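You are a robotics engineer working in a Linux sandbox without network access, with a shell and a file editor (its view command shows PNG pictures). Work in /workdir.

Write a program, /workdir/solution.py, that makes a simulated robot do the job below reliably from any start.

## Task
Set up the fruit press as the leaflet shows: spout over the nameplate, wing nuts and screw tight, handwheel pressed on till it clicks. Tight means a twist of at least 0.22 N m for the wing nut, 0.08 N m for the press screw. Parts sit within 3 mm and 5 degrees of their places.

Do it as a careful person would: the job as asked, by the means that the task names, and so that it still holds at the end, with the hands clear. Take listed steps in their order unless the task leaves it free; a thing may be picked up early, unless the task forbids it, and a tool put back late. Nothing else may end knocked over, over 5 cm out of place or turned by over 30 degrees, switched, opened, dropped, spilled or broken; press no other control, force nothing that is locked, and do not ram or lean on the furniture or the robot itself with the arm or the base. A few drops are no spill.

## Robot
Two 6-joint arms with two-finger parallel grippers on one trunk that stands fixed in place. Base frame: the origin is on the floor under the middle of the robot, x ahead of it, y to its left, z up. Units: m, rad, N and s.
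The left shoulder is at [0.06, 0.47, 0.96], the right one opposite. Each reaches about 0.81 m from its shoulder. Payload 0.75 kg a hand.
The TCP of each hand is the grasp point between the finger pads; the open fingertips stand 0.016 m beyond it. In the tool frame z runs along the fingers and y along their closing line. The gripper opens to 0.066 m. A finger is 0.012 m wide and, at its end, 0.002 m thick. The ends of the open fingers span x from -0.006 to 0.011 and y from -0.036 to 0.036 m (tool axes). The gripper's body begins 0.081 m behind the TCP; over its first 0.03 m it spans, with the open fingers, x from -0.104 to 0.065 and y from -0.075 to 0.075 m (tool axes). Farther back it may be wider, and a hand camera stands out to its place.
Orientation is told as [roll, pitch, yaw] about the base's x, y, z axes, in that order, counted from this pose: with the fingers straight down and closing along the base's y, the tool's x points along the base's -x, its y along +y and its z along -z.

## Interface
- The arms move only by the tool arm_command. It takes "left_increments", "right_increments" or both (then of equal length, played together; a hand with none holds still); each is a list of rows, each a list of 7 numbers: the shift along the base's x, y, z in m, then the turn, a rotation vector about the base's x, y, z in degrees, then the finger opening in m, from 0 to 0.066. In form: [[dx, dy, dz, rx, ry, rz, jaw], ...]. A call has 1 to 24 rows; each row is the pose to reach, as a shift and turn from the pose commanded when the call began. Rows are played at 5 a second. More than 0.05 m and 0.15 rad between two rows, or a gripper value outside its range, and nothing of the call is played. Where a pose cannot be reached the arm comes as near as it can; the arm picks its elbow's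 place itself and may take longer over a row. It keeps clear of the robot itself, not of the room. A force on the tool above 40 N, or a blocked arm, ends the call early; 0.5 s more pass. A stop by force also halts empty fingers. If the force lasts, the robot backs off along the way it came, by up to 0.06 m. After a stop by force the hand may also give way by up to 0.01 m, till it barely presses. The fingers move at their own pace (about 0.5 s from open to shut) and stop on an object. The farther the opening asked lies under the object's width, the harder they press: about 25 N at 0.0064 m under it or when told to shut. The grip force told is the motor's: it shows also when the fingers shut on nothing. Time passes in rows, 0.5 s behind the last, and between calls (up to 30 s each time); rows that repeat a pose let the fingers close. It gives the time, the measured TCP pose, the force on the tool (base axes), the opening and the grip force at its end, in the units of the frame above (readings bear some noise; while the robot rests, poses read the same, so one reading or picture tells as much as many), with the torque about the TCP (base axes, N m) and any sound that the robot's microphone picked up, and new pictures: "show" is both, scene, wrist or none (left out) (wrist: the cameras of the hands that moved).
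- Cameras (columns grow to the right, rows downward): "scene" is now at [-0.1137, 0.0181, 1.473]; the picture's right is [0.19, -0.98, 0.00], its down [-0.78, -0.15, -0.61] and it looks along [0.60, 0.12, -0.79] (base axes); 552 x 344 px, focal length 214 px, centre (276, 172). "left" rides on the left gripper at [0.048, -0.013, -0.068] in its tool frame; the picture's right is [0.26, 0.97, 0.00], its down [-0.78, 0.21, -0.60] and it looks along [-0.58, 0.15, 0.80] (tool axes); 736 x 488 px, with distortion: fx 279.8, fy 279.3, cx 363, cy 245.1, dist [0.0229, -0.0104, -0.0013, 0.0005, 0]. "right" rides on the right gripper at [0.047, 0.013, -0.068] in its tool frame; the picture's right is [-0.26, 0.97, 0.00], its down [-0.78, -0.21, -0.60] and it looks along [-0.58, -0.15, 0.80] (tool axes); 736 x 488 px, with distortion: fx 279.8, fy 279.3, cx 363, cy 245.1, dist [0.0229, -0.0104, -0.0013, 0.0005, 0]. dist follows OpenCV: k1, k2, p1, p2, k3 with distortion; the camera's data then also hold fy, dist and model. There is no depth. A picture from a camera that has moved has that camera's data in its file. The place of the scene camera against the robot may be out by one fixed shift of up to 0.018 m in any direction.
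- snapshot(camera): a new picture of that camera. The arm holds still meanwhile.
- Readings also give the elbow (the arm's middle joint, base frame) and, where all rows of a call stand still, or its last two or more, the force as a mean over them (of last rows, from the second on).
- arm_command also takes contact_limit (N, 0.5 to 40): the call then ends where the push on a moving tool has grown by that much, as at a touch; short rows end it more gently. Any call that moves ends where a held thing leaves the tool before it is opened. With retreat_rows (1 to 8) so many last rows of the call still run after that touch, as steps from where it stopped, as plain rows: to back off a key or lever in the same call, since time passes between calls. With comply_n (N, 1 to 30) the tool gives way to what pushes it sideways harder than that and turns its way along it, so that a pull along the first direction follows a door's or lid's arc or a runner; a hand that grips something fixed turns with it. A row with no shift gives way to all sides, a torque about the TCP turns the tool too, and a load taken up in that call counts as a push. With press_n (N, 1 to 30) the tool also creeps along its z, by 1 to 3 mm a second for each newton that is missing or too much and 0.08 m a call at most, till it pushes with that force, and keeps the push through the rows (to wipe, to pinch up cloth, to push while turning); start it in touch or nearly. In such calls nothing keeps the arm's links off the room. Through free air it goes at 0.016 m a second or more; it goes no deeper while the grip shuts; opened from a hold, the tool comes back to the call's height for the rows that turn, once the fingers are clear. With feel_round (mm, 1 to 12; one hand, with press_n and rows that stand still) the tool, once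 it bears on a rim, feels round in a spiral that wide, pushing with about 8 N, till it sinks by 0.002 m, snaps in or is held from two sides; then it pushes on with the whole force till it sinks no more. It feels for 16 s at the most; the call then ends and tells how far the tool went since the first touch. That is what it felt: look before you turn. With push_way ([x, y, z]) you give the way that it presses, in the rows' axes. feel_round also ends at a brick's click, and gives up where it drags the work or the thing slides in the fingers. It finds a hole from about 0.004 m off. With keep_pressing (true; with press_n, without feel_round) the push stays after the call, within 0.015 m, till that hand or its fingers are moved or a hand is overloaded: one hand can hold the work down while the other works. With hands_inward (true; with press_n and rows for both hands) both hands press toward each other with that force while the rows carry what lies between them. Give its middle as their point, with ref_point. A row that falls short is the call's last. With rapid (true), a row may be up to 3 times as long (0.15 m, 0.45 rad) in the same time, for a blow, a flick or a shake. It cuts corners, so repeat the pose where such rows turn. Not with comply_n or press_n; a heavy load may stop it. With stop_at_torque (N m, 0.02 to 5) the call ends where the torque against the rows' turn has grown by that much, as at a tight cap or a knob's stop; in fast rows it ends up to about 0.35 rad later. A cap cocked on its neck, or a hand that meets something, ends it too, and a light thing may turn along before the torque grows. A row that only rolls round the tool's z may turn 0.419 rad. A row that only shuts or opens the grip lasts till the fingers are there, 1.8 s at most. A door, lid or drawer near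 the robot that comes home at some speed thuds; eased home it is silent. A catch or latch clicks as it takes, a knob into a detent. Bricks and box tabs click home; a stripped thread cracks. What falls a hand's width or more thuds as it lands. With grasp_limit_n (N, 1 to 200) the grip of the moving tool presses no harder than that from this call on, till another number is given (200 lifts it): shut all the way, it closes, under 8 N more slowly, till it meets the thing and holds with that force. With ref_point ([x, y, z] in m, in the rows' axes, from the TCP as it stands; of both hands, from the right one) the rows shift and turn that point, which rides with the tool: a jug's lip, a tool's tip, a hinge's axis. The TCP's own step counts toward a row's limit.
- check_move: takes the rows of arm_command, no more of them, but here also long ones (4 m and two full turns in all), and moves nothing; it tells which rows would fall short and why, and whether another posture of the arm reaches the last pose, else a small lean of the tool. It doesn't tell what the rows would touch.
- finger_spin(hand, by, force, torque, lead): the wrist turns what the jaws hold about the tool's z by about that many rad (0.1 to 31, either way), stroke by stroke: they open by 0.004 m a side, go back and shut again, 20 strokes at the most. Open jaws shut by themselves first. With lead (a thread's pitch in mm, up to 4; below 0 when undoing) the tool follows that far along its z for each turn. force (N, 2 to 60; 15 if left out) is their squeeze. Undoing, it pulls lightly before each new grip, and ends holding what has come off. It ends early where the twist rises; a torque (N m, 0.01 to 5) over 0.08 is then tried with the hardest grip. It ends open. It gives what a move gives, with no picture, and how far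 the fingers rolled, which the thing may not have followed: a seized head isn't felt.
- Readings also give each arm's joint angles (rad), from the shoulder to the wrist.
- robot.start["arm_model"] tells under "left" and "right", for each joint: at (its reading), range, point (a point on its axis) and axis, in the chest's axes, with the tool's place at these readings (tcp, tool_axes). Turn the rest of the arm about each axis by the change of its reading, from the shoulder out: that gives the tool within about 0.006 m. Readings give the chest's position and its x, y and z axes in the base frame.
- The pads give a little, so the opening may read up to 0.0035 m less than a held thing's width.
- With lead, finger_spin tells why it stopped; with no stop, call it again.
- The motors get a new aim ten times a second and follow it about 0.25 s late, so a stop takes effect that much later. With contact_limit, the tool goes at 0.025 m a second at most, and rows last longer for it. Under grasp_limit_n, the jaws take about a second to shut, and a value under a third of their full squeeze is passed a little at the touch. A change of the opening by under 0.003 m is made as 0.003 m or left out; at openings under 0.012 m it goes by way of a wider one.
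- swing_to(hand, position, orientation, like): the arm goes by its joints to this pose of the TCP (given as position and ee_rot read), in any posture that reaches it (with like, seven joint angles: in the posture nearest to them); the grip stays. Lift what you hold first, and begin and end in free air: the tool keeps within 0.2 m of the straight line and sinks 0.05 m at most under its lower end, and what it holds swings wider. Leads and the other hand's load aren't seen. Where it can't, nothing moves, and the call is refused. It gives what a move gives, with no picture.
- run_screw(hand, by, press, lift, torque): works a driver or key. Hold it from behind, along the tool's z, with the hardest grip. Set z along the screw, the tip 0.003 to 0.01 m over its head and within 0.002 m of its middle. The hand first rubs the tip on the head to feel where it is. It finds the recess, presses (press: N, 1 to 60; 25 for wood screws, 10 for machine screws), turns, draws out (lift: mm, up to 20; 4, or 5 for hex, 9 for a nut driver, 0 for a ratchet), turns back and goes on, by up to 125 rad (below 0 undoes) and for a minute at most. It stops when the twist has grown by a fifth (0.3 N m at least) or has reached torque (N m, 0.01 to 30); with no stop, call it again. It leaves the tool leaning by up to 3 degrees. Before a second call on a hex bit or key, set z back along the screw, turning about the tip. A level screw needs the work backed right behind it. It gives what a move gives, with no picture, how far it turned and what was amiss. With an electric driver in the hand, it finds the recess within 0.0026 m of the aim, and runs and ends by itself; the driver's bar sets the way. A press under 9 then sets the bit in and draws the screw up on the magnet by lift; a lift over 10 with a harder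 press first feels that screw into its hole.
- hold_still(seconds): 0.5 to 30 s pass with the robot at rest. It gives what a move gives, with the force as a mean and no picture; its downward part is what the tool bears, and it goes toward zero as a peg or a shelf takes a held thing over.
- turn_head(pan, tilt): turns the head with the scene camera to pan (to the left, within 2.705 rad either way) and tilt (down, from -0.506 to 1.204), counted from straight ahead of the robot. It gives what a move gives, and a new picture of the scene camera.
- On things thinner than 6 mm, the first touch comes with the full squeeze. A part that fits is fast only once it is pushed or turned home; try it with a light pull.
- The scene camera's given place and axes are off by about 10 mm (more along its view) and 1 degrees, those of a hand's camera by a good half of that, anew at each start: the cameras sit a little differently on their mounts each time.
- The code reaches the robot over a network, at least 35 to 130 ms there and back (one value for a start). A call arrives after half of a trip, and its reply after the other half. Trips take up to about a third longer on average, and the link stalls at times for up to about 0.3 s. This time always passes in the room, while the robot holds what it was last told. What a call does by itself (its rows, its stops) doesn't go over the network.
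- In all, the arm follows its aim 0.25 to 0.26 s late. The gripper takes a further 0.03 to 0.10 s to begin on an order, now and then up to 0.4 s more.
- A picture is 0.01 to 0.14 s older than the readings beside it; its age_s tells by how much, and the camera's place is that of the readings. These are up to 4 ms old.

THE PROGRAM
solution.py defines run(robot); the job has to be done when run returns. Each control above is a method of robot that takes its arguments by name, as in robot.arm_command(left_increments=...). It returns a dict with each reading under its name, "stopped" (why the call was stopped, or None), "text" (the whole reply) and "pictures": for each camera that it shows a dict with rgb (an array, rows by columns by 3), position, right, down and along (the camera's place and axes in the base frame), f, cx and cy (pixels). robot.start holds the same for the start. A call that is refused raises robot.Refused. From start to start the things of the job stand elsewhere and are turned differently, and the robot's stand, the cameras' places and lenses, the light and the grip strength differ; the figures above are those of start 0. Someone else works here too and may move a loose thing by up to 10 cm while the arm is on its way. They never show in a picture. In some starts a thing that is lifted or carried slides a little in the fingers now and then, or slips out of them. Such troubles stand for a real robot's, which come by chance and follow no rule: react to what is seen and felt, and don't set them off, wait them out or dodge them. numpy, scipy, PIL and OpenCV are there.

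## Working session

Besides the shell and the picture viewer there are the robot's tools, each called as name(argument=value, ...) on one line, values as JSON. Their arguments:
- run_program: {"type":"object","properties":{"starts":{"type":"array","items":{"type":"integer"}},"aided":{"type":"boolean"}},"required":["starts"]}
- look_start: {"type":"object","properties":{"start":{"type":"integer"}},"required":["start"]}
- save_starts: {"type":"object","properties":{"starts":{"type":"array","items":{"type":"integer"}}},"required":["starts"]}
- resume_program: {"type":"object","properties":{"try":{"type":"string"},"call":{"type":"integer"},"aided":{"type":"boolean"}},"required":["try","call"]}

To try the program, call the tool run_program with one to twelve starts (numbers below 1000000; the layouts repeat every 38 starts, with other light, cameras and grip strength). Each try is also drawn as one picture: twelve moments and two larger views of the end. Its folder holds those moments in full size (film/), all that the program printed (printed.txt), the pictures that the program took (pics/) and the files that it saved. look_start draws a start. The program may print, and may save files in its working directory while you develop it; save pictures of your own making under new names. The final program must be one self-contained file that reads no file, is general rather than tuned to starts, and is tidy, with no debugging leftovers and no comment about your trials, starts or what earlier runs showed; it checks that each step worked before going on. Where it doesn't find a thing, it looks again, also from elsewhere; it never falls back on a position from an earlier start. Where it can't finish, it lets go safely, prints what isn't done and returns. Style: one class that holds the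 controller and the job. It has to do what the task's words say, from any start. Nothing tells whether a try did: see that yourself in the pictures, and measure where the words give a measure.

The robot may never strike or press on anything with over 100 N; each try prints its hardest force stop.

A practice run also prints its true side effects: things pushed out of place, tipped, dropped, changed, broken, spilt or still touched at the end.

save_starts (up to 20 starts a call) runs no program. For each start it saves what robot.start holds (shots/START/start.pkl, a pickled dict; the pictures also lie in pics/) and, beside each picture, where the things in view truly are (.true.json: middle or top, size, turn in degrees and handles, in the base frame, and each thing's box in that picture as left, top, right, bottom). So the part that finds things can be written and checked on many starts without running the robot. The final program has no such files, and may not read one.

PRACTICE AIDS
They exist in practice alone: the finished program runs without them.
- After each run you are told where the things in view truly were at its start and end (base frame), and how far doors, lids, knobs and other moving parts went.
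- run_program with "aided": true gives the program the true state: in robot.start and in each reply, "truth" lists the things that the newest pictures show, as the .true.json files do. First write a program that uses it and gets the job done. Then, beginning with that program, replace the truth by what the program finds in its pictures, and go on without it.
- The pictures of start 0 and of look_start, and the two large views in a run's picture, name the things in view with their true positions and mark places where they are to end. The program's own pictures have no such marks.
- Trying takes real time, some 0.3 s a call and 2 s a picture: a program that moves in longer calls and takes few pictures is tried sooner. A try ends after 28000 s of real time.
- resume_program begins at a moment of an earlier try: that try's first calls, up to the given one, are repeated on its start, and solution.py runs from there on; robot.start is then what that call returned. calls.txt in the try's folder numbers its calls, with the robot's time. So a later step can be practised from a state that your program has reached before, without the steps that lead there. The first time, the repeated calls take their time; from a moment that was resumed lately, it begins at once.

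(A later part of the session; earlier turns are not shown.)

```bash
                if (good < 3 or abs(votes) < 1.5) and self.look_at(hand, spot, reach, turn, lean, spin):
                    view = self.picture(hand)
                    fit = self.sight(hand, view, "base", 0.68)
                    good += fit.good
                    votes += self.nameplate_vote(hand, view, fit) if fit.good else 0.0
                    self.log('votes', votes)
            need(good >= 2, "the base is not seen well")
        need(abs(votes) > 0.7, "the nameplate is not found")
        if votes < 0:
            slot, half = self.slots["base"], np.diag([-1.0, -1, 1, -1, -1, 1])
            self.where["base"] = self.where["base"] @ rot_z(PI)
            self.spread[slot, :] = half @ self.spread[slot, :]
            self.spread[:, slot] = self.spread[:, slot] @ half

'''
open(p,'w').write(t)

p='src/f_skill.py';t=open(p).read()
a=t.index('    def inspect(')
t=t[:a]+'''    def inspect(self, hand, name, least=0.55):
        return self.sight(hand, self.picture(hand), name, least)

    def standoff(self, hand, pose, rise):
        """A pose this much higher than the given one, drawn back toward the shoulder if need be."""
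        back = unit((SHOULDER[hand] - pose[:3, 3]) * [1, 1, 0])
        options = [at(*(back * k * 0.01 + UP * rise)) @ pose for k in range(8)]
        return next((option for option in options if leeway(self.angles_for(hand, option)) > 0), options[-1])

    def descend(self, hand, goal, stride=0.015):
        """Lowers the tool to the goal, or till it bears on something; gives how much higher it stopped."""
        for _ in range(20):
            miss = offset(self.tool(hand), goal)
            if -miss[2] < 0.0008:
                break
            down = np.clip(-0.8 * miss[2], 0.0015, stride)
            self.nudge(hand, np.r_[miss[:2], -down, miss[3:]], FINE * [1, 1, 0.3, 1, 1, 1])
            held_up = offset(self.tool(hand), goal)[2] - miss[2] < 0.7 * down
            if self.force(hand)[2] > (6 if held_up else 12):
                break
        return -offset(self.tool(hand), goal)[2]

    def rise(self, hand, height):
        """Lifts the tool, straight up at first."""
        goal = self.standoff(hand, self.tool(hand), height)
        if height > 0.035:
            self.nudge(hand, np.r_[0, 0, 0.025, 0, 0, 0])
        self.nudge(hand, offset(self.tool(hand), goal))

    def check_hold(self, hand, view):
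        """Fits the held part, to see how it sits in the fingers."""
        load = self.held[hand]
        prior = inverse(self.seat(hand)) @ load.pose
        shape, screens, rough = PARTS[load.name].shape, self.screens(hand, load.name), PARTS[load.name].rough
        information = np.diag(np.array([0.002, 0.002, 0.002, 0.04, 0.04, 0.04]) ** -2.0)
        reaches = np.minimum(np.array([10, 7, 5, 3, 2, 2]) * rough, 12)
        fit = max((fit_edges(view, shape, start, prior, information, screens, reaches)
                   for start in (prior, best_shift(view, shape, prior, 30, screens)[0])), key=lambda option: option.score)
        if fit.score > 0.5:
            load.pose = self.seat(hand) @ fit.pose
        return fit

    def check_neighbours(self, hand, view, name):
        """Finds anew the loose things near a part that do not show where they were."""
        for other in [other for other in self.where if other not in self.fitted + ["base", name]]:
            spot = self.where[other][:3, 3]
            if np.linalg.norm(spot - self.where[name][:3, 3]) < 0.25:
                fit = self.match(hand, view, other)
                if fit.share > 0.7 and fit.score < 0.4:
                    self.search(hand, view, other, spot, 0.14)

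    def take(self, carry, name):
        """Picks a part up, or finds that it is gone."""
        hand, way, spec = carry.hand, carry.way, PARTS[name]
        grip = inverse(self.where[name]) @ carry.source @ way.pose
        self.stand_by(hand)
        self.jaw[hand] = OPEN
        self.travel(hand, self.standoff(hand, self.where[name] @ grip, 0.06))
        view = self.picture(hand)
        if not self.sight(hand, view, name, 0.45).good:
            if not self.search(hand, view, name, self.where[name][:3, 3], 0.14):
                self.lose(name, self.where[name][:3, 3])
            return False
        self.check_neighbours(hand, view, name)
        if self.clearance(self.where[name] @ grip, way.opening, self.obstacles(name)) < -0.002:
            return False
        self.jaw[hand] = way.opening
        top = apply(self.where[name], spec.shape.corners)[:, 2].max()
        above = top + 0.008 - apply(self.where[name] @ grip, [0.004, 0, 0.017])[2]
        self.nudge(hand, offset(self.tool(hand), raised(self.where[name] @ grip, above + 0.008)))
        fit = self.inspect(hand, name, 0.45)
        if fit.count > 40 and fit.score < 0.25:
            self.lose(name, self.where[name][:3, 3])
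            return False
        goal = self.where[name] @ grip
        self.settle(hand, raised(goal, above), FAIR, 3)
        need(self.descend(hand, goal) < 0.004, f"the fingers do not get round the {name}")
        self.settle(hand, goal, FAIR, 2)
        self.set_jaw(hand, 0.0)
        miss = (inverse(self.tool(hand)) @ goal)[:3, 3] * [1, 0, 1]
        self.held[hand] = Record(name=name, pose=at(*miss) @ inverse(way.hold), release=way.release, source=carry.source)
        seated = self.where.pop(name)[2, 3] > TABLE + 0.025
        need(self.width(hand) > EMPTY, f"the {name} is not between the fingers")
        self.rise(hand, max(0.035, seated * (spec.entry + 0.01)))
        under = PLATFORM[0] + 0.01 - apply(self.tool(hand) @ self.held[hand].pose, spec.shape.corners)[:, 0].min()
        if under > 0:
            self.nudge(hand, np.r_[under, 0, 0, 0, 0, 0])
        return True

    def let_go(self, hand):
        load, self.held[hand] = self.held[hand], None
        self.note(load.name, self.tool(hand) @ load.pose, [0.002, 0.002, 0.002, 0.03, 0.03, 0.03])
        self.set_jaw(hand, load.release)

    def set_down(self, hand, pose):
        """Lays the held part down, feeling for the touch."""
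        load = self.held[hand]
        self.check_hold(hand, self.picture(hand))
        self.travel(hand, self.standoff(hand, pose @ inverse(load.pose), 0.04))
        self.check_hold(hand, self.picture(hand))
        self.descend(hand, raised(pose @ inverse(load.pose), 0.012))
        self.descend(hand, raised(pose @ inverse(load.pose), -0.012), 0.004)
        self.let_go(hand)
        if pose[2, 3] < TABLE + 0.025:
            self.lay_flat(load.name, self.where[load.name], 0.004)
        self.rise(hand, 0.06)
        self.inspect(hand, load.name)

    def fetch(self, name, goals, rise, keep_off=()):
        """Gets a part into the hand that can bring it to one of the goals, and gives that carry.  Without goals it
        lays the part aside."""
        for _ in range(6):
            self.find_missing()
            carry = self.plan_carry(name, goals, rise, keep_off)
            need(carry.cost < np.inf, f"there is no way to carry the {name}")
            if self.take(carry, name):
                if not carry.last:
                    self.set_down(carry.hand, carry.goal)
                if carry.last or not goals:
                    return carry
        need(False, f"the {name} could not be fetched")

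'''
open(p,'w').write(t)
p='src/d_const.py';t=open(p).read();open(p,'w').write(t.replace("CELL = 0.005\n","EMPTY = 0.0015\nCELL = 0.005\n"))

p='src/f_tow.py';t=open(p).read()
t=t.replace('''    def out_of_reach(''','''    def nearest(self, point):
        return min(HANDS, key=lambda hand: self.span(point, [hand]))

    def out_of_reach(''')
t=t.replace('''    def plan_tow(self):
        """The place for the base that takes the least work, the poses on the way there, and the things in that way."""
        base, best = self.where["base"], Record(cost=np.inf)
        rims = {name: apply(pose, PARTS[name].footprint) for name, pose in self.where.items()
                if name != "base" and name not in self.fitted}
        points, first = np.vstack(list(rims.values())), np.cumsum([0] + [len(rim) for rim in rims.values()][:-1])
        options = []
''','''    def tow_way(self, goal):
        """The poses that the base passes on its way to a goal."""
        poses = [self.where["base"]]
        while len(poses) < 80 and np.linalg.norm(self.next_pull(poses[-1], goal)[1]) > 0.008:
            poses += self.towed(poses[-1], *self.next_pull(poses[-1], goal))
        return poses

    def in_way(self, poses):
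        """The things that the base would come near in passing these poses."""
        backs, names = np.array([inverse(pose)[:2] for pose in poses]), []
        for name in [name for name in self.where if name != "base"]:
            rim = backs[..., :3] @ apply(self.where[name], PARTS[name].footprint).T + backs[..., 3:]
            gaps = np.linalg.norm(np.maximum(np.abs(rim) - [[0.129], [0.079]], 0), axis=1).min(1)
            if gaps.min() < min(0.015, gaps[0] - 0.003):
                names.append(name)
        return names

    def boxed_in(self, goal):
        """The things that could hardly be taken any more with the base at the goal."""
        base, names = apply(goal, PARTS["base"].shape.cloud), []
        for name in ORDER:
            if np.linalg.norm(offset(goal, self.where[name])[:2]) < 0.22:
                poses, every = self.alike(name, self.where[name]), list(itertools.product(HANDS, range(len(PARTS[name].grasps))))
                before, after = (min([np.inf] + [hold.cost for hold in self.holds(name, poses, 0.03, points, every, True).values()])
                                 for points in (self.obstacles(name), np.vstack([self.obstacles(name, "base"), base])))
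                if after > max(before + 1, 2.5):
                    names.append(name)
        return names

    def plan_tow(self):
        """The place for the base that takes the least work."""
        base, best, options = self.where["base"], Record(cost=np.inf), []
''')
a=t.index('            poses = [base]\n            while len(poses) < 80');b=t.index('    def plan_pull(')
t=t[:a]+'''            poses = self.tow_way(goal)
            if np.linalg.norm(offset(poses[-1], goal)[:2]) < 0.01 and max(map(self.overhang, poses)) < 0.012:
                cost += sum({"holder": np.inf, "pan": 0.3}.get(name, 0.15) for name in self.in_way(poses))
                best = min(best, Record(cost=cost, goal=goal), key=lambda option: option.cost)
        need(best.cost < np.inf, "there is no place within reach for the base")
        return best.goal

'''+t[b:]
t=t.replace("lean) @ at(-0.002)\n            stations = (pose @ at(z=-0.05)","lean) @ at(-0.002, 0, 0.01)\n            stations = (pose @ at(z=-0.06)")
t=t.replace("            self.log('drag', mm(miss), self.force(hand), self.width(hand))\n","")
a=t.index('    def pull(')
t=t[:a]+'''    def pull(self, side, way):
        """Takes the base by a post, draws that along a way, and sees where the base has got to."""
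        hand, grip = self.plan_pull(side, way)
        need(hand, "there is no way to hold a post of the base")
        self.stand_by(hand)
        self.jaw[hand] = 0.05
        self.travel(hand, self.where["base"] @ grip @ at(z=-0.06))
        view = self.picture(hand)
        need(self.sight(hand, view, "base").good, "the base is not where it was")
        self.check_neighbours(hand, view, "base")
        self.settle(hand, self.where["base"] @ grip @ at(z=-0.04), 2 * FAIR, 1)
        self.settle(hand, self.where["base"] @ grip, 2 * FAIR, 2)
        self.set_jaw(hand, 0.0)
        start = self.tool(hand)
        self.drag(hand, way)
        drawn = offset(start, self.tool(hand))[:3] * [1, 1, 0]
        self.log('PULLED', hand, side, way, drawn, self.width(hand))
        poses = self.towed(self.where["base"], side, drawn)[::-1] + [self.where["base"]]
        self.set_jaw(hand, 0.05)
        self.nudge(hand, offset(self.tool(hand), self.tool(hand) @ at(z=-0.06)))
        need(self.sight_among(hand, self.picture(hand), "base", poses, [0.008, 0.01, 0.0005, 0.002, 0.002, 0.08]),
             "the base is not where it should have got to")

    def tow(self):
        """Clears the way and draws the empty base to where upright hands reach all of it."""
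        self.find_missing()
        if self.out_of_reach(self.where["base"]) < 0 and self.overhang(self.where["base"]) < 0.01:
            return
        goal = self.plan_tow()
        self.log('TOW', mm(offset(self.where['base'], goal)))
        for name in self.boxed_in(goal):
            self.fetch(name, [], 0, self.tow_way(goal))
        for _ in range(25):
            self.find_missing()
            side, way = self.next_pull(self.where["base"], goal)
            if self.out_of_reach(self.where["base"]) < 0 and np.linalg.norm(way) < 0.025:
                return
            poses = self.tow_way(goal)
            for name in self.in_way(poses)[:1]:
                need(name != "holder", "the holder stands in the base's way")
                self.fetch(name, [], 0, poses)
                break
            else:
                self.pull(side, way)
        need(False, "the base does not get within reach")

'''
open(p,'w').write(t)

p='src/e_ctl.py';t=open(p).read()
t=t.replace('''    # ------------------------------------------------------------ moving
''','''    def sight_among(self, hand, view, name, poses, doubt):
        """Takes a part to be near the one of these poses that fits best, the likeliest being the first."""
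        scores = []
        for pose in poses:
            self.note(name, pose, doubt)
            fit = self.match(hand, view, name)
            scores.append(fit.score * (fit.count >= 25 and fit.surprise < 4))
            if scores[-1] > 0.85:
                break
        self.note(name, poses[int(np.argmax(scores))], doubt)
        return self.sight(hand, view, name).good

    # ------------------------------------------------------------ moving
''')
open(p,'w').write(t)

open('src/g_job.py','w').write('''    # ------------------------------------------------------------ the steps of the job

    def place_of(self, name):
        """Where a part belongs on the press."""
        place = self.where["base"] @ at(self.studs.get(name, 0.0), 0, PARTS[name].seat)
        if name in MATES:
            mate, height, share = MATES[name]
            place[:2, 3] += share * (apply(self.where[mate], [0, 0, height]) - place[:3, 3])[:2]
        return place

    def look_round(self, hand, names):
        """Takes a picture, to see how the load is held and where these parts are; tells which of them showed."""
        view = self.picture(hand)
        if self.held[hand]:
            need(self.check_hold(hand, view).score > 0.4, f"the {self.held[hand].name} is not held as it should be")
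        return [self.sight(hand, view, name).good for name in names]

    def guides(self, name):
        """The parts that show the way to a part's place."""
        mates = [MATES[name][0]] if name in MATES else []
        return ["base"] + [other for other in ("pan", "beam") if other in self.fitted + mates and other not in mates][-1:] + mates

    def press(self, hand, force, rows, **options):
        """Pushes straight down with a force."""
        self.call("arm_command", **{hand + "_increments": [[0.0] * 6 + [float(self.jaw[hand])]] * rows},
                  press_n=force, push_way=[0.0, 0.0, -1.0], **options)
        self.lose_aim(hand)

    def bring(self, name):
        """Fetches a part; gives the hand that holds it and the turn that it is to have in its place."""
        spec, taken = PARTS[name], [self.studs[other] for other in self.fitted if other in self.studs]
        studs = [stud for stud in STUDS if stud not in taken] if name.startswith("nut") else [0.0]
        period = 0 if name in THREADS else spec.period
        goals = [pose for stud in studs for pose in self.alike(name, self.where["base"] @ at(stud, 0, spec.seat + spec.proud), period)]
        carry = self.fetch(name, goals, spec.entry - spec.proud + 0.012)
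        goal = inverse(self.where["base"]) @ carry.goal
        if name.startswith("nut"):
            self.studs[name] = min(studs, key=lambda stud: abs(stud - goal[0, 3]))
        return carry.hand, rot_z(yaw_of(goal) - (wrap(yaw_of(goal), period) if period else 0))

    def lower(self, hand, name, turn):
        """Lines the held part up over its place and lowers it, feeling round where it catches."""
        def goal(height):
            return raised(self.place_of(name) @ turn @ inverse(self.held[hand].pose), height)

        spec, seen = PARTS[name], False
        self.look_round(hand, [])
        self.travel(hand, self.standoff(hand, goal(0), spec.entry + 0.03))
        for height in (0.014, 0.004):
            seen |= any(self.look_round(hand, self.guides(name)))
            self.descend(hand, goal(spec.entry + height))
        need(seen, "the press is not where it was")
        self.settle(hand, goal(spec.entry + 0.004))
        for _ in range(3):
            self.descend(hand, goal(max(spec.proud, spec.entry - 0.012)), 0.005)
            if self.force(hand)[2] < 6 and self.descend(hand, goal(spec.proud + 0.004), 0.01) < 0.003:
                self.descend(hand, goal(-0.002), 0.005)
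            self.look_round(hand, [])
            if offset(goal(spec.proud), self.tool(hand))[2] < 0.0035:
                return
            self.press(hand, 8, 2, feel_round=4)
        need(False, f"the {name} does not go into its place")

    def seated(self, hand, name, proud):
        """Looks whether a part sits in its place, at most so proud."""
        for turn in (0.0, 0.7, -0.7):
            if self.look_round(hand, self.guides(name) + [name])[-1]:
                miss = between(self.place_of(name), self.where[name])
                tilt, yaw = tilt_of(self.where[name]), wrap(miss[5], PARTS[name].period) if name in ("pan", "beam") else 0.0
                self.log('SEATED', name, mm(miss), np.degrees(tilt))
                return np.hypot(*miss[:2]) < 0.0027 and miss[2] < proud + 0.0027 and max(tilt, abs(yaw)) < 0.075
            self.look_at(hand, self.where[name][:3, 3], 0.2, turn, 0.3)
        self.lose(name, self.where[name][:3, 3])
        return False

    def put_on(self, name):
        """Puts a part in its place, and checks it there."""
        hand, turn = self.bring(name)
        self.lower(hand, name, turn)
        self.let_go(hand)
        self.rise(hand, 0.06)
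        need(self.seated(hand, name, PARTS[name].proud * (name != "bag")), f"the {name} does not sit in its place")
        self.fitted.append(name)

    def twist(self, hand):
        """The torque that resists a clockwise roll of the downward tool."""
        return self.reading[hand + "_ft_torque"][2]

    def upright_grip(self, hand, name, wrist):
        """The tool straight above a nut or the screw and flat on its sides, with the wrist near this angle."""
        thread = THREADS[name]
        spot = apply(self.where[name], [0, 0, thread.height])
        tips = max(spot[2], self.where["beam"][2, 3] + thread.floor)
        pose = pointing((*spot[:2], tips + 0.017), yaw_of(self.where[name]) + thread.turn)
        return pose @ rot_z(round((wrist - self.angles_for(hand, pose)[5]) / thread.flats) * thread.flats)

    def stroke(self, hand, torque, pace):
        """Rolls the wrist on to the end of its range, by small steps once it meets resistance, or till the torque is there."""
        for _ in range(40):
            left = HIGHEST[5] - 0.35 - self.joints(hand)[5]
            resisting = self.twist(hand) > 0.12
            if self.twist(hand) >= torque or left < (-0.3 if resisting else 0.1):
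                return
            if resisting or not self.roll(hand, left, pace, stop_at_torque=0.15):
                self.play(hand, [self.aim[hand] @ rot_z(0.02 if resisting else 0.04)] * 3)
                self.log('more', self.twist(hand), self.joints(hand)[5], backward(hand, self.aim[hand])[5])

    def sight_turned(self, hand, name, turned):
        """Looks at a nut or the screw after a stroke, which it may have followed only in part."""
        thread, view = THREADS[name], self.picture(hand)
        self.sight(hand, view, "beam")
        pose = self.where[name] @ at(z=-thread.pitch * turned / (2 * PI), yaw=-turned)
        poses = [pose @ rot_z(slip) for slip in np.arange(0, thread.flats, 0.26)]
        need(self.sight_among(hand, view, name, poses, [0.001] * 3 + [0.02, 0.02, 0.12]), f"the {name} is not on its thread")
        return between(self.place_of(name), self.where[name])[2]

    def tighten(self, name):
        """Turns a nut or the screw down, stroke by stroke, till it is in its seat and takes the torque."""
        hand, thread, turned = self.nearest(self.where[name][:3, 3]), THREADS[name], 0.0
        first = LOWEST[5] + 0.1 + thread.flats / 2
        self.stand_by(hand)
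        self.jaw[hand] = 0.054
        self.travel(hand, self.standoff(hand, self.upright_grip(hand, name, first), 0.045))
        self.look_round(hand, ["base"])
        proud = self.sight_turned(hand, name, 0.0)
        self.settle(hand, raised(self.upright_grip(hand, name, self.joints(hand)[5]), 0.025), FAIR, 2)
        self.descend(hand, self.upright_grip(hand, name, self.joints(hand)[5]))
        for _ in range(30):
            grip = self.upright_grip(hand, name, self.joints(hand)[5])
            if not self.settle(hand, grip, LOOSE, 3):
                need(self.settle(hand, grip, 2 * LOOSE, 3), f"the hand does not come to rest at the {name}")
            self.set_jaw(hand, 0.0)
            need(self.width(hand) > EMPTY, f"the {name} is not between the fingers")
            start = self.joints(hand)[5]
            self.stroke(hand, thread.torque, 0.14 if proud > 0.003 else 0.07)
            tight, turned = self.twist(hand) >= thread.torque, self.joints(hand)[5] - start
            self.log('STROKE', round(turned, 2), self.twist(hand), round(proud * 1e3, 1), self.force(hand), self.width(hand))
            self.roll(hand, 0.0, 0.1)
            self.set_jaw(hand, 0.054)
            if not tight:
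                self.roll(hand, -((self.joints(hand)[5] - LOWEST[5] - 0.1) // thread.flats) * thread.flats, 0.4)
            proud = self.sight_turned(hand, name, turned)
            if tight:
                self.rise(hand, 0.06)
                need(self.seated(hand, name, 0.0), f"the {name} binds short of its seat")
                return
        need(False, f"the {name} does not get tight")

    def click_home(self):
        """Presses on the handwheel's hub with the shut fingertips, harder and harder, till it clicks."""
        def goal(height):
            hub = apply(self.where["wheel"], [0, 0, 0.0184 + height])
            return pointing(hub, self.bearing(hand, hub)) @ at(-0.004, 0, -0.017)

        hand = self.nearest(self.where["wheel"][:3, 3])
        if not self.clicked:
            self.stand_by(hand)
            self.travel(hand, self.standoff(hand, goal(0), 0.04))
            need(self.look_round(hand, ["base", "beam", "wheel"])[-1], "the handwheel is not where it was")
            self.set_jaw(hand, 0.0)
            self.settle(hand, goal(0.008), FAIR, 4)
            self.descend(hand, goal(-0.003), 0.004)
            for force in (12, 20, 26, 30):
                if not self.clicked:
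                    self.press(hand, force, 10)
            for _ in range(8):
                if not self.clicked and self.force(hand)[2] < 35:
                    self.nudge(hand, np.r_[0, 0, -0.005, 0, 0, 0], learn=1.0)
            self.rise(hand, 0.05)
            self.set_jaw(hand, OPEN)
        need(self.clicked, "the handwheel does not click")
        need(self.seated(hand, "wheel", 0.0), "the handwheel does not sit in its place")

    # ------------------------------------------------------------ the whole job

    def free_hand(self, hand):
        """After a mishap: takes the strain off a hand, and lays its load back or notes it as lost."""
        load = self.held[hand]
        self.push(hand, offset(self.aim[hand], self.resting(hand, backward(hand, self.measured(hand)))))
        if load and self.width(hand) < EMPTY:
            self.held[hand], load = None, self.lose(load.name, (self.tool(hand) @ load.pose)[:3, 3])
        if not load:
            self.set_jaw(hand, min(self.width(hand) + 0.02, OPEN))
        if self.tool(hand)[2, 3] < 1.0:
            self.rise(hand, max(0.05, PARTS[load.name].entry + 0.01) if load else 0.05)
        if load:
            self.set_down(hand, load.source)

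    def find_press(self):
        """Looks whether the base has been shifted, and moves what stands on it along."""
        before = self.where["base"]
        hand, doubt = self.nearest(before[:3, 3]), [0.006, 0.006, 0.0004, 0.002, 0.002, 0.05]
        for turn in (0.0, 0.8, -0.8):
            if self.look_at(hand, apply(before, [0, 0, 0.06]), 0.33, turn, 0.4):
                view = self.picture(hand)
                if self.sight(hand, view, "base", 0.68).good or self.sight_among(hand, view, "base", [before], doubt):
                    break
                if self.search(hand, view, "base", before[:3, 3], 0.2):
                    self.note("base", min(self.alike("base", self.where["base"]), key=lambda pose: abs(between(before, pose)[5])), doubt)
                    self.sight(hand, view, "base")
                    break
        for name in [name for name in self.fitted if name in self.where]:
            self.note(name, self.where["base"] @ inverse(before) @ self.where[name], [0.001] * 3 + [0.01, 0.01, 0.03])

    def attempt(self, title, action, tries):
        """Tries a step, clearing up after each mishap; tells whether it worked."""
        for count in range(tries):
            try:
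                if count:
                    self.clear_up()
                action()
                self.mark(title.split()[-1] + title[0])
                return True
            except (RuntimeError, self.robot.Refused, np.linalg.LinAlgError) as trouble:
                print(f"{title}: {trouble}")
                self.log('TROUBLE', title, trouble)
        return False

    def clear_up(self):
        for hand in HANDS:
            if self.held[hand] or np.linalg.norm(offset(self.measured(hand), PARKED[hand])[:3]) > 0.08:
                self.free_hand(hand)
        if "base" in self.where:
            self.find_press()

    def withdraw(self):
        """Ends with empty hands, clear of everything."""
        for hand in HANDS:
            if self.held[hand]:
                self.free_hand(hand)
            self.park(hand)

    def steps(self):
        yield "find the parts", self.survey
        yield "draw the base within reach", self.tow
        yield "find the nameplate", self.face_base
        for name in ORDER:
            yield f"put on the {name}", functools.partial(self.put_on, name)
            if name in THREADS:
                yield f"tighten the {name}", functools.partial(self.tighten, name)
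        yield "press the handwheel home", self.click_home

    def work(self, skip=0):
        steps = list(self.steps())[skip:]
        while steps and self.attempt(*steps[0], 6):
            steps.pop(0)
        self.attempt("withdraw", self.withdraw, 3)
        print("Not done: " + "; ".join(title for title, _ in steps) if steps else "The fruit press is set up.")


def run(robot):
    FruitPress(robot).work()
''')
p='dev/core.py';t=open(p).read()
a=t.index('    def inspect(s');b=t.index('    def plan_carry(s')
t=t[:a]+t[b:]
t=t.replace("if r.get('stopped') or 'out of reach' in r['text']:","if r.get('stopped') or r.get('heard') or 'out of reach' in r['text']:")
t=t.replace("s.log('STOP',name,r.get('stopped'),[l","s.log('STOP',[l[:110]").replace("print('mark',tag,n,end='; ')","")
t=t.replace("s.log('sight',hand,name,round(f.score,2),f.count,round(f.surprise,1),f.good,mm(offset(s.tool(hand),s.where[name])-before)[:3]);return f","f.count and s.log('sight',hand,name,round(f.score,2),f.count,round(f.surprise,1),f.good,mm(offset(s.tool(hand),s.where[name])-before)[:3]);return f")
t=t.replace("open(f'state_{tag}.pkl','wb'));\n","open(f'state_{tag}.pkl','wb'))\n")
open(p,'w').write(t)
E
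python3 - <<'E'
import sys;sys.path.insert(0,'/workdir/dev')
from harness import *
d,L=readlog('032')
print([r.get('heard') for n,k,r in L if 'snap' in r['text']],[list(r) for n,k,r in L if 'snap' in r['text']])
E
cat > dev/t6.py <<'E'
import sys; sys.path.insert(0,'/workdir/dev')
from core import *
from exp import draw_plan
for S in (list(range(38)) if len(sys.argv)<3 else eval(sys.argv[2]))[int(sys.argv[1])::2]:
  st=pickle.load(open(f'/workdir/shots/{S}/start.pkl','rb'));s=FruitPress(Record(start=st))
  P=truth_poses(S)
  if S==25: P['nut2']=at(.559,-.082,TABLE,2.2)
  if S==26: P['nut2']=at(.52,.554,TABLE,-2.16)
  s.table=hull_of(P)
  for n,p in P.items(): s.note(n,p,[.001]*6)
  t=time.time();print(S,end=' ');studs=[-.1,.1]
  goal=s.plan_tow();poses=s.tow_way(goal)
  print('tow',mm(offset(s.where['base'],goal))[[0,1,5]].astype(int),end=' ')
  box=s.boxed_in(goal)
  for name in box+[n for n in s.in_way(poses) if n not in box]:
      c=s.plan_carry(name,[],0,poses)
      if c.cost==np.inf: print(name,'STUCK',end=' ');continue
      print(f'{name}{"#"*(name in box)}>{c.cost:.1f}',end=' ');s.where[name]=c.goal
  for k in range(20):
      if s.out_of_reach(s.where['base'])<0 and np.linalg.norm(s.next_pull(s.where['base'],goal)[1])<.025: break
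      side,way=s.next_pull(s.where['base'],goal);h,g=s.plan_pull(side,way);print(h[0] if h else 'X',end='');s.where['base']=s.towed(s.where['base'],side,way)[-1]
  draw_plan(S,P,s,Record(poses=poses));print(' |',end=' ')
  for name in ORDER:
    spec=PARTS[name];o=''
    for k in range(3):
      c=s.plan_carry(name,[q for x in (studs if name[:3]=='nut' else [0]) for q in s.alike(name,s.where['base']@at(x,0,spec.seat+spec.proud),0 if name in THREADS else None)],spec.entry-spec.proud+.012)
      if c.cost==np.inf: o+='FAIL';break
      o+=f'{c.hand[0]}{c.cost:.1f}'+('*' if c.way.drawback>.5 else '')+('' if c.last else '>');s.where[name]=c.goal
      if c.last: break
    if len(o)>4 or o=='FAIL' or c.cost>2.6: print(name,o,end=' ')
    if name[:3]=='nut':
      x=min(studs,key=lambda x:np.linalg.norm(apply(s.where['base'],[x,0,0])-s.where[name][:3,3]));studs.remove(x);s.studs[name]=x
    s.where[name]=s.place_of(name)
  print(flush=True)
E
time sh dev/two.sh t6.py | sort -n
```

```text
['snap'] [['stopped', 'text', 'clock', 'left_position', 'left_ee_rot', 'left_force', 'left_mean force', 'left_ft_torque', 'left_gripper_width', 'left_grasp_force', 'left_joint angles', 'left_elbow', 'right_position', 'right_ee_rot', 'right_force', 'right_mean force', 'right_ft_torque', 'right_gripper_width', 'right_grasp_force', 'right_joint angles', 'right_elbow', "right joints allow a turn about the tool's z of", 'chest position', 'chest axes', 'head pan, tilt', 'heard', 'truth', 'pictures']]
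0 tow [-165   -4  -40] beam#>1.2 rrrl | bag r3.2 
1 tow [-147    8    0] beam#>1.2 lrrr | 
2 tow [-164    1  -20] beam>1.1 rlll | 
3 tow [-87  -3   0] beam>1.1 rr | 
4 tow [-205  -70  -60] beam>1.1 lllll | 
5 tow [-120  -56    0] nut1#>1.1 beam>1.1 nut2>1.1 lrrr | 
6 tow [-172  -56   20] beam>1.1 llrrr | pan l2.6>l1.5 screw r6.8*>r1.7 
7 tow [-73  41 -40] beam>3.1 rlr | 
8 tow [-76  16  20] beam>2.0 lr | nut2 r3.4*>r0.1 screw r6.3*>r1.5 
9 tow [-65 -17  60] beam>3.5 llrrr | 
10 tow [-215 -116   10] beam#>1.1 screw#>1.5 lllll | wheel r2.7 
11 tow [-64  40  60] beam>3.2 rrrr | nut2 r4.0*>r0.0 screw r3.3 
12 tow [-137  -56    0] beam>1.2 lrlr | nut1 l5.2*>l0.0 
13 tow [-114  -22    0] nut1#>1.2 screw#>1.2 rrrr | 
14 tow [-109   -9   30] beam#>1.0 rrr | screw r3.7>r1.5 
15 tow [-150   -6   40] nut1#>2.0 beam>6.5 rrlr | pan l4.8>l2.7 plate FAIL block FAIL beam l4.9* 
16 tow [-111   -3    0] beam#>1.2 lll | nut1 r5.5*>r0.0 nut2 l6.9*>l0.0 
17 tow [ -90 -121  -10] beam#>1.1 basket>1.0 lll | screw l10.5*>l1.6 
18 tow [-41 -18   0] beam>1.1 rr | nut2 l3.5>l1.8 
19 tow [-132  -59   10] beam>1.1 nut2>1.0 lrr | screw r4.9*>r1.4 
20 tow [-195   27   30] beam>1.1 lllll | nut2 r4.6*>r0.0 
21 tow [-141  -45    0] beam>1.0 llll | 
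22 tow [-113  -42  -20] nut2#>1.1 lll | beam l3.3* 
23 tow [-191  160  -50] block#>1.1 beam>1.8 rrrrlrl | pan l4.5>l1.3 bag FAIL nut2 FAIL 
24 tow [-209   13  -80] beam>1.1 rrrrlr | 
25 tow [-40  25   0] beam>2.9 rr | nut2 r4.4*>r0.1 
26 tow [ -93 -119  -20] screw#>1.1 wheel#>1.0 beam>1.2 lll | 
27 tow [-113   45    0] block>1.0 rr | 
28 tow [-73 -84  60] nut1#>3.6 nut2#>1.0 screw#>1.7 beam>2.3 llrll | 
29 tow [-183   29    0] beam#>4.1 nut1>1.3 lrrr | nut2 r5.7*>r0.0 
30 tow [-168  -71    0] beam>1.2 lrrr | screw r6.7*>r1.5 
31 tow [-149    9    0] beam>1.1 rrrr | pan l1.2>l0.1 screw r3.2 
32 tow [-101  -32   50] beam>1.1 llrr | 
33 tow [-116  -23   10] beam>1.1 lrr | 
34 tow [-125  -40  -10] screw#>1.1 beam>1.8 lll | 
35 tow [-153    5    0] beam#>1.1 rllr | 
36 tow [-152  -23   20] block#>1.0 screw#>1.1 lllr | beam r3.0* 
37 tow [-124   13  -80] beam>1.0 rlrlrl | 
real	3m15.641s
user	6m19.611s
sys	0m0.174s
```

```bash
cd /workdir; ls; ls src dev runs | head -120; wc -l src/* dev/*.py
```

```text
dev
pics
runs
shots
solution.py
src
start0
dev:
C0.pkl
__pycache__
all.py
both.sh
core.py
core0.py
cover.py
crop.py
dims.pkl
exp.py
exp_put.py
fing.pkl
fitdims.py
harness.py
lag.py
lay.png
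lays.py
lib.py
mos.py
ov.pkl
parts0.py
plans.py
plotlay.py
settle_test.py
shapes0.py
sv.py
t1.pkl
t1.py
t10.py
t11.py
t2.pkl
t2.py
t2b.pkl
t3.py
t4.py
t5.py
t6.py
t7.py
t8.py
t9.py
tab.py
two.sh
v.png
v2.png
v3.png
vis.py

runs:
002_start1
004_start0
005_start8
006_start8
007_start18
008_start19
009_start2
010_start2
011_start18
012_start18
013_start16
013_start25
013_start3
014_start18
015_start18
016_start18
017_start56
017_start94
018_start132
018_start56
018_start94
019_start94
020_start94
021_start94
022_start94
023_start94
024_start23
025_start94
026_start94
027_start11
028_start94
029_start94
030_start94
031_start94
032_start94
033_start10
033_start24
033_start4
034_start38
034_start43
034_start46
034_start49
034_start53
034_start55
034_start57
034_start61
034_start63
034_start64
034_start66
034_start75

src:
a_geom.py
b_grip.py
b_parts.py
c_cam.py
d_const.py
e_ctl.py
e_find.py
f_skill.py
f_tow.py
g_job.py
   259 src/a_geom.py
    26 src/b_grip.py
   139 src/b_parts.py
   126 src/c_cam.py
    24 src/d_const.py
   350 src/e_ctl.py
   184 src/e_find.py
   215 src/f_skill.py
   157 src/f_tow.py
   252 src/g_job.py
  1732 dev/all.py
    71 dev/core.py
    17 dev/core0.py
    22 dev/cover.py
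    11 dev/crop.py
    86 dev/exp.py
    31 dev/exp_put.py
    48 dev/fitdims.py
    49 dev/harness.py
    24 dev/lag.py
    18 dev/lays.py
    93 dev/lib.py
    16 dev/mos.py
    59 dev/parts0.py
     3 dev/plans.py
    23 dev/plotlay.py
    41 dev/settle_test.py
    23 dev/shapes0.py
    44 dev/sv.py
    15 dev/t1.py
    13 dev/t10.py
    18 dev/t11.py
    22 dev/t2.py
    30 dev/t3.py
    32 dev/t4.py
    10 dev/t5.py
    34 dev/t6.py
     7 dev/t7.py
    26 dev/t8.py
     9 dev/t9.py
    11 dev/tab.py
   152 dev/vis.py
  4522 total
```

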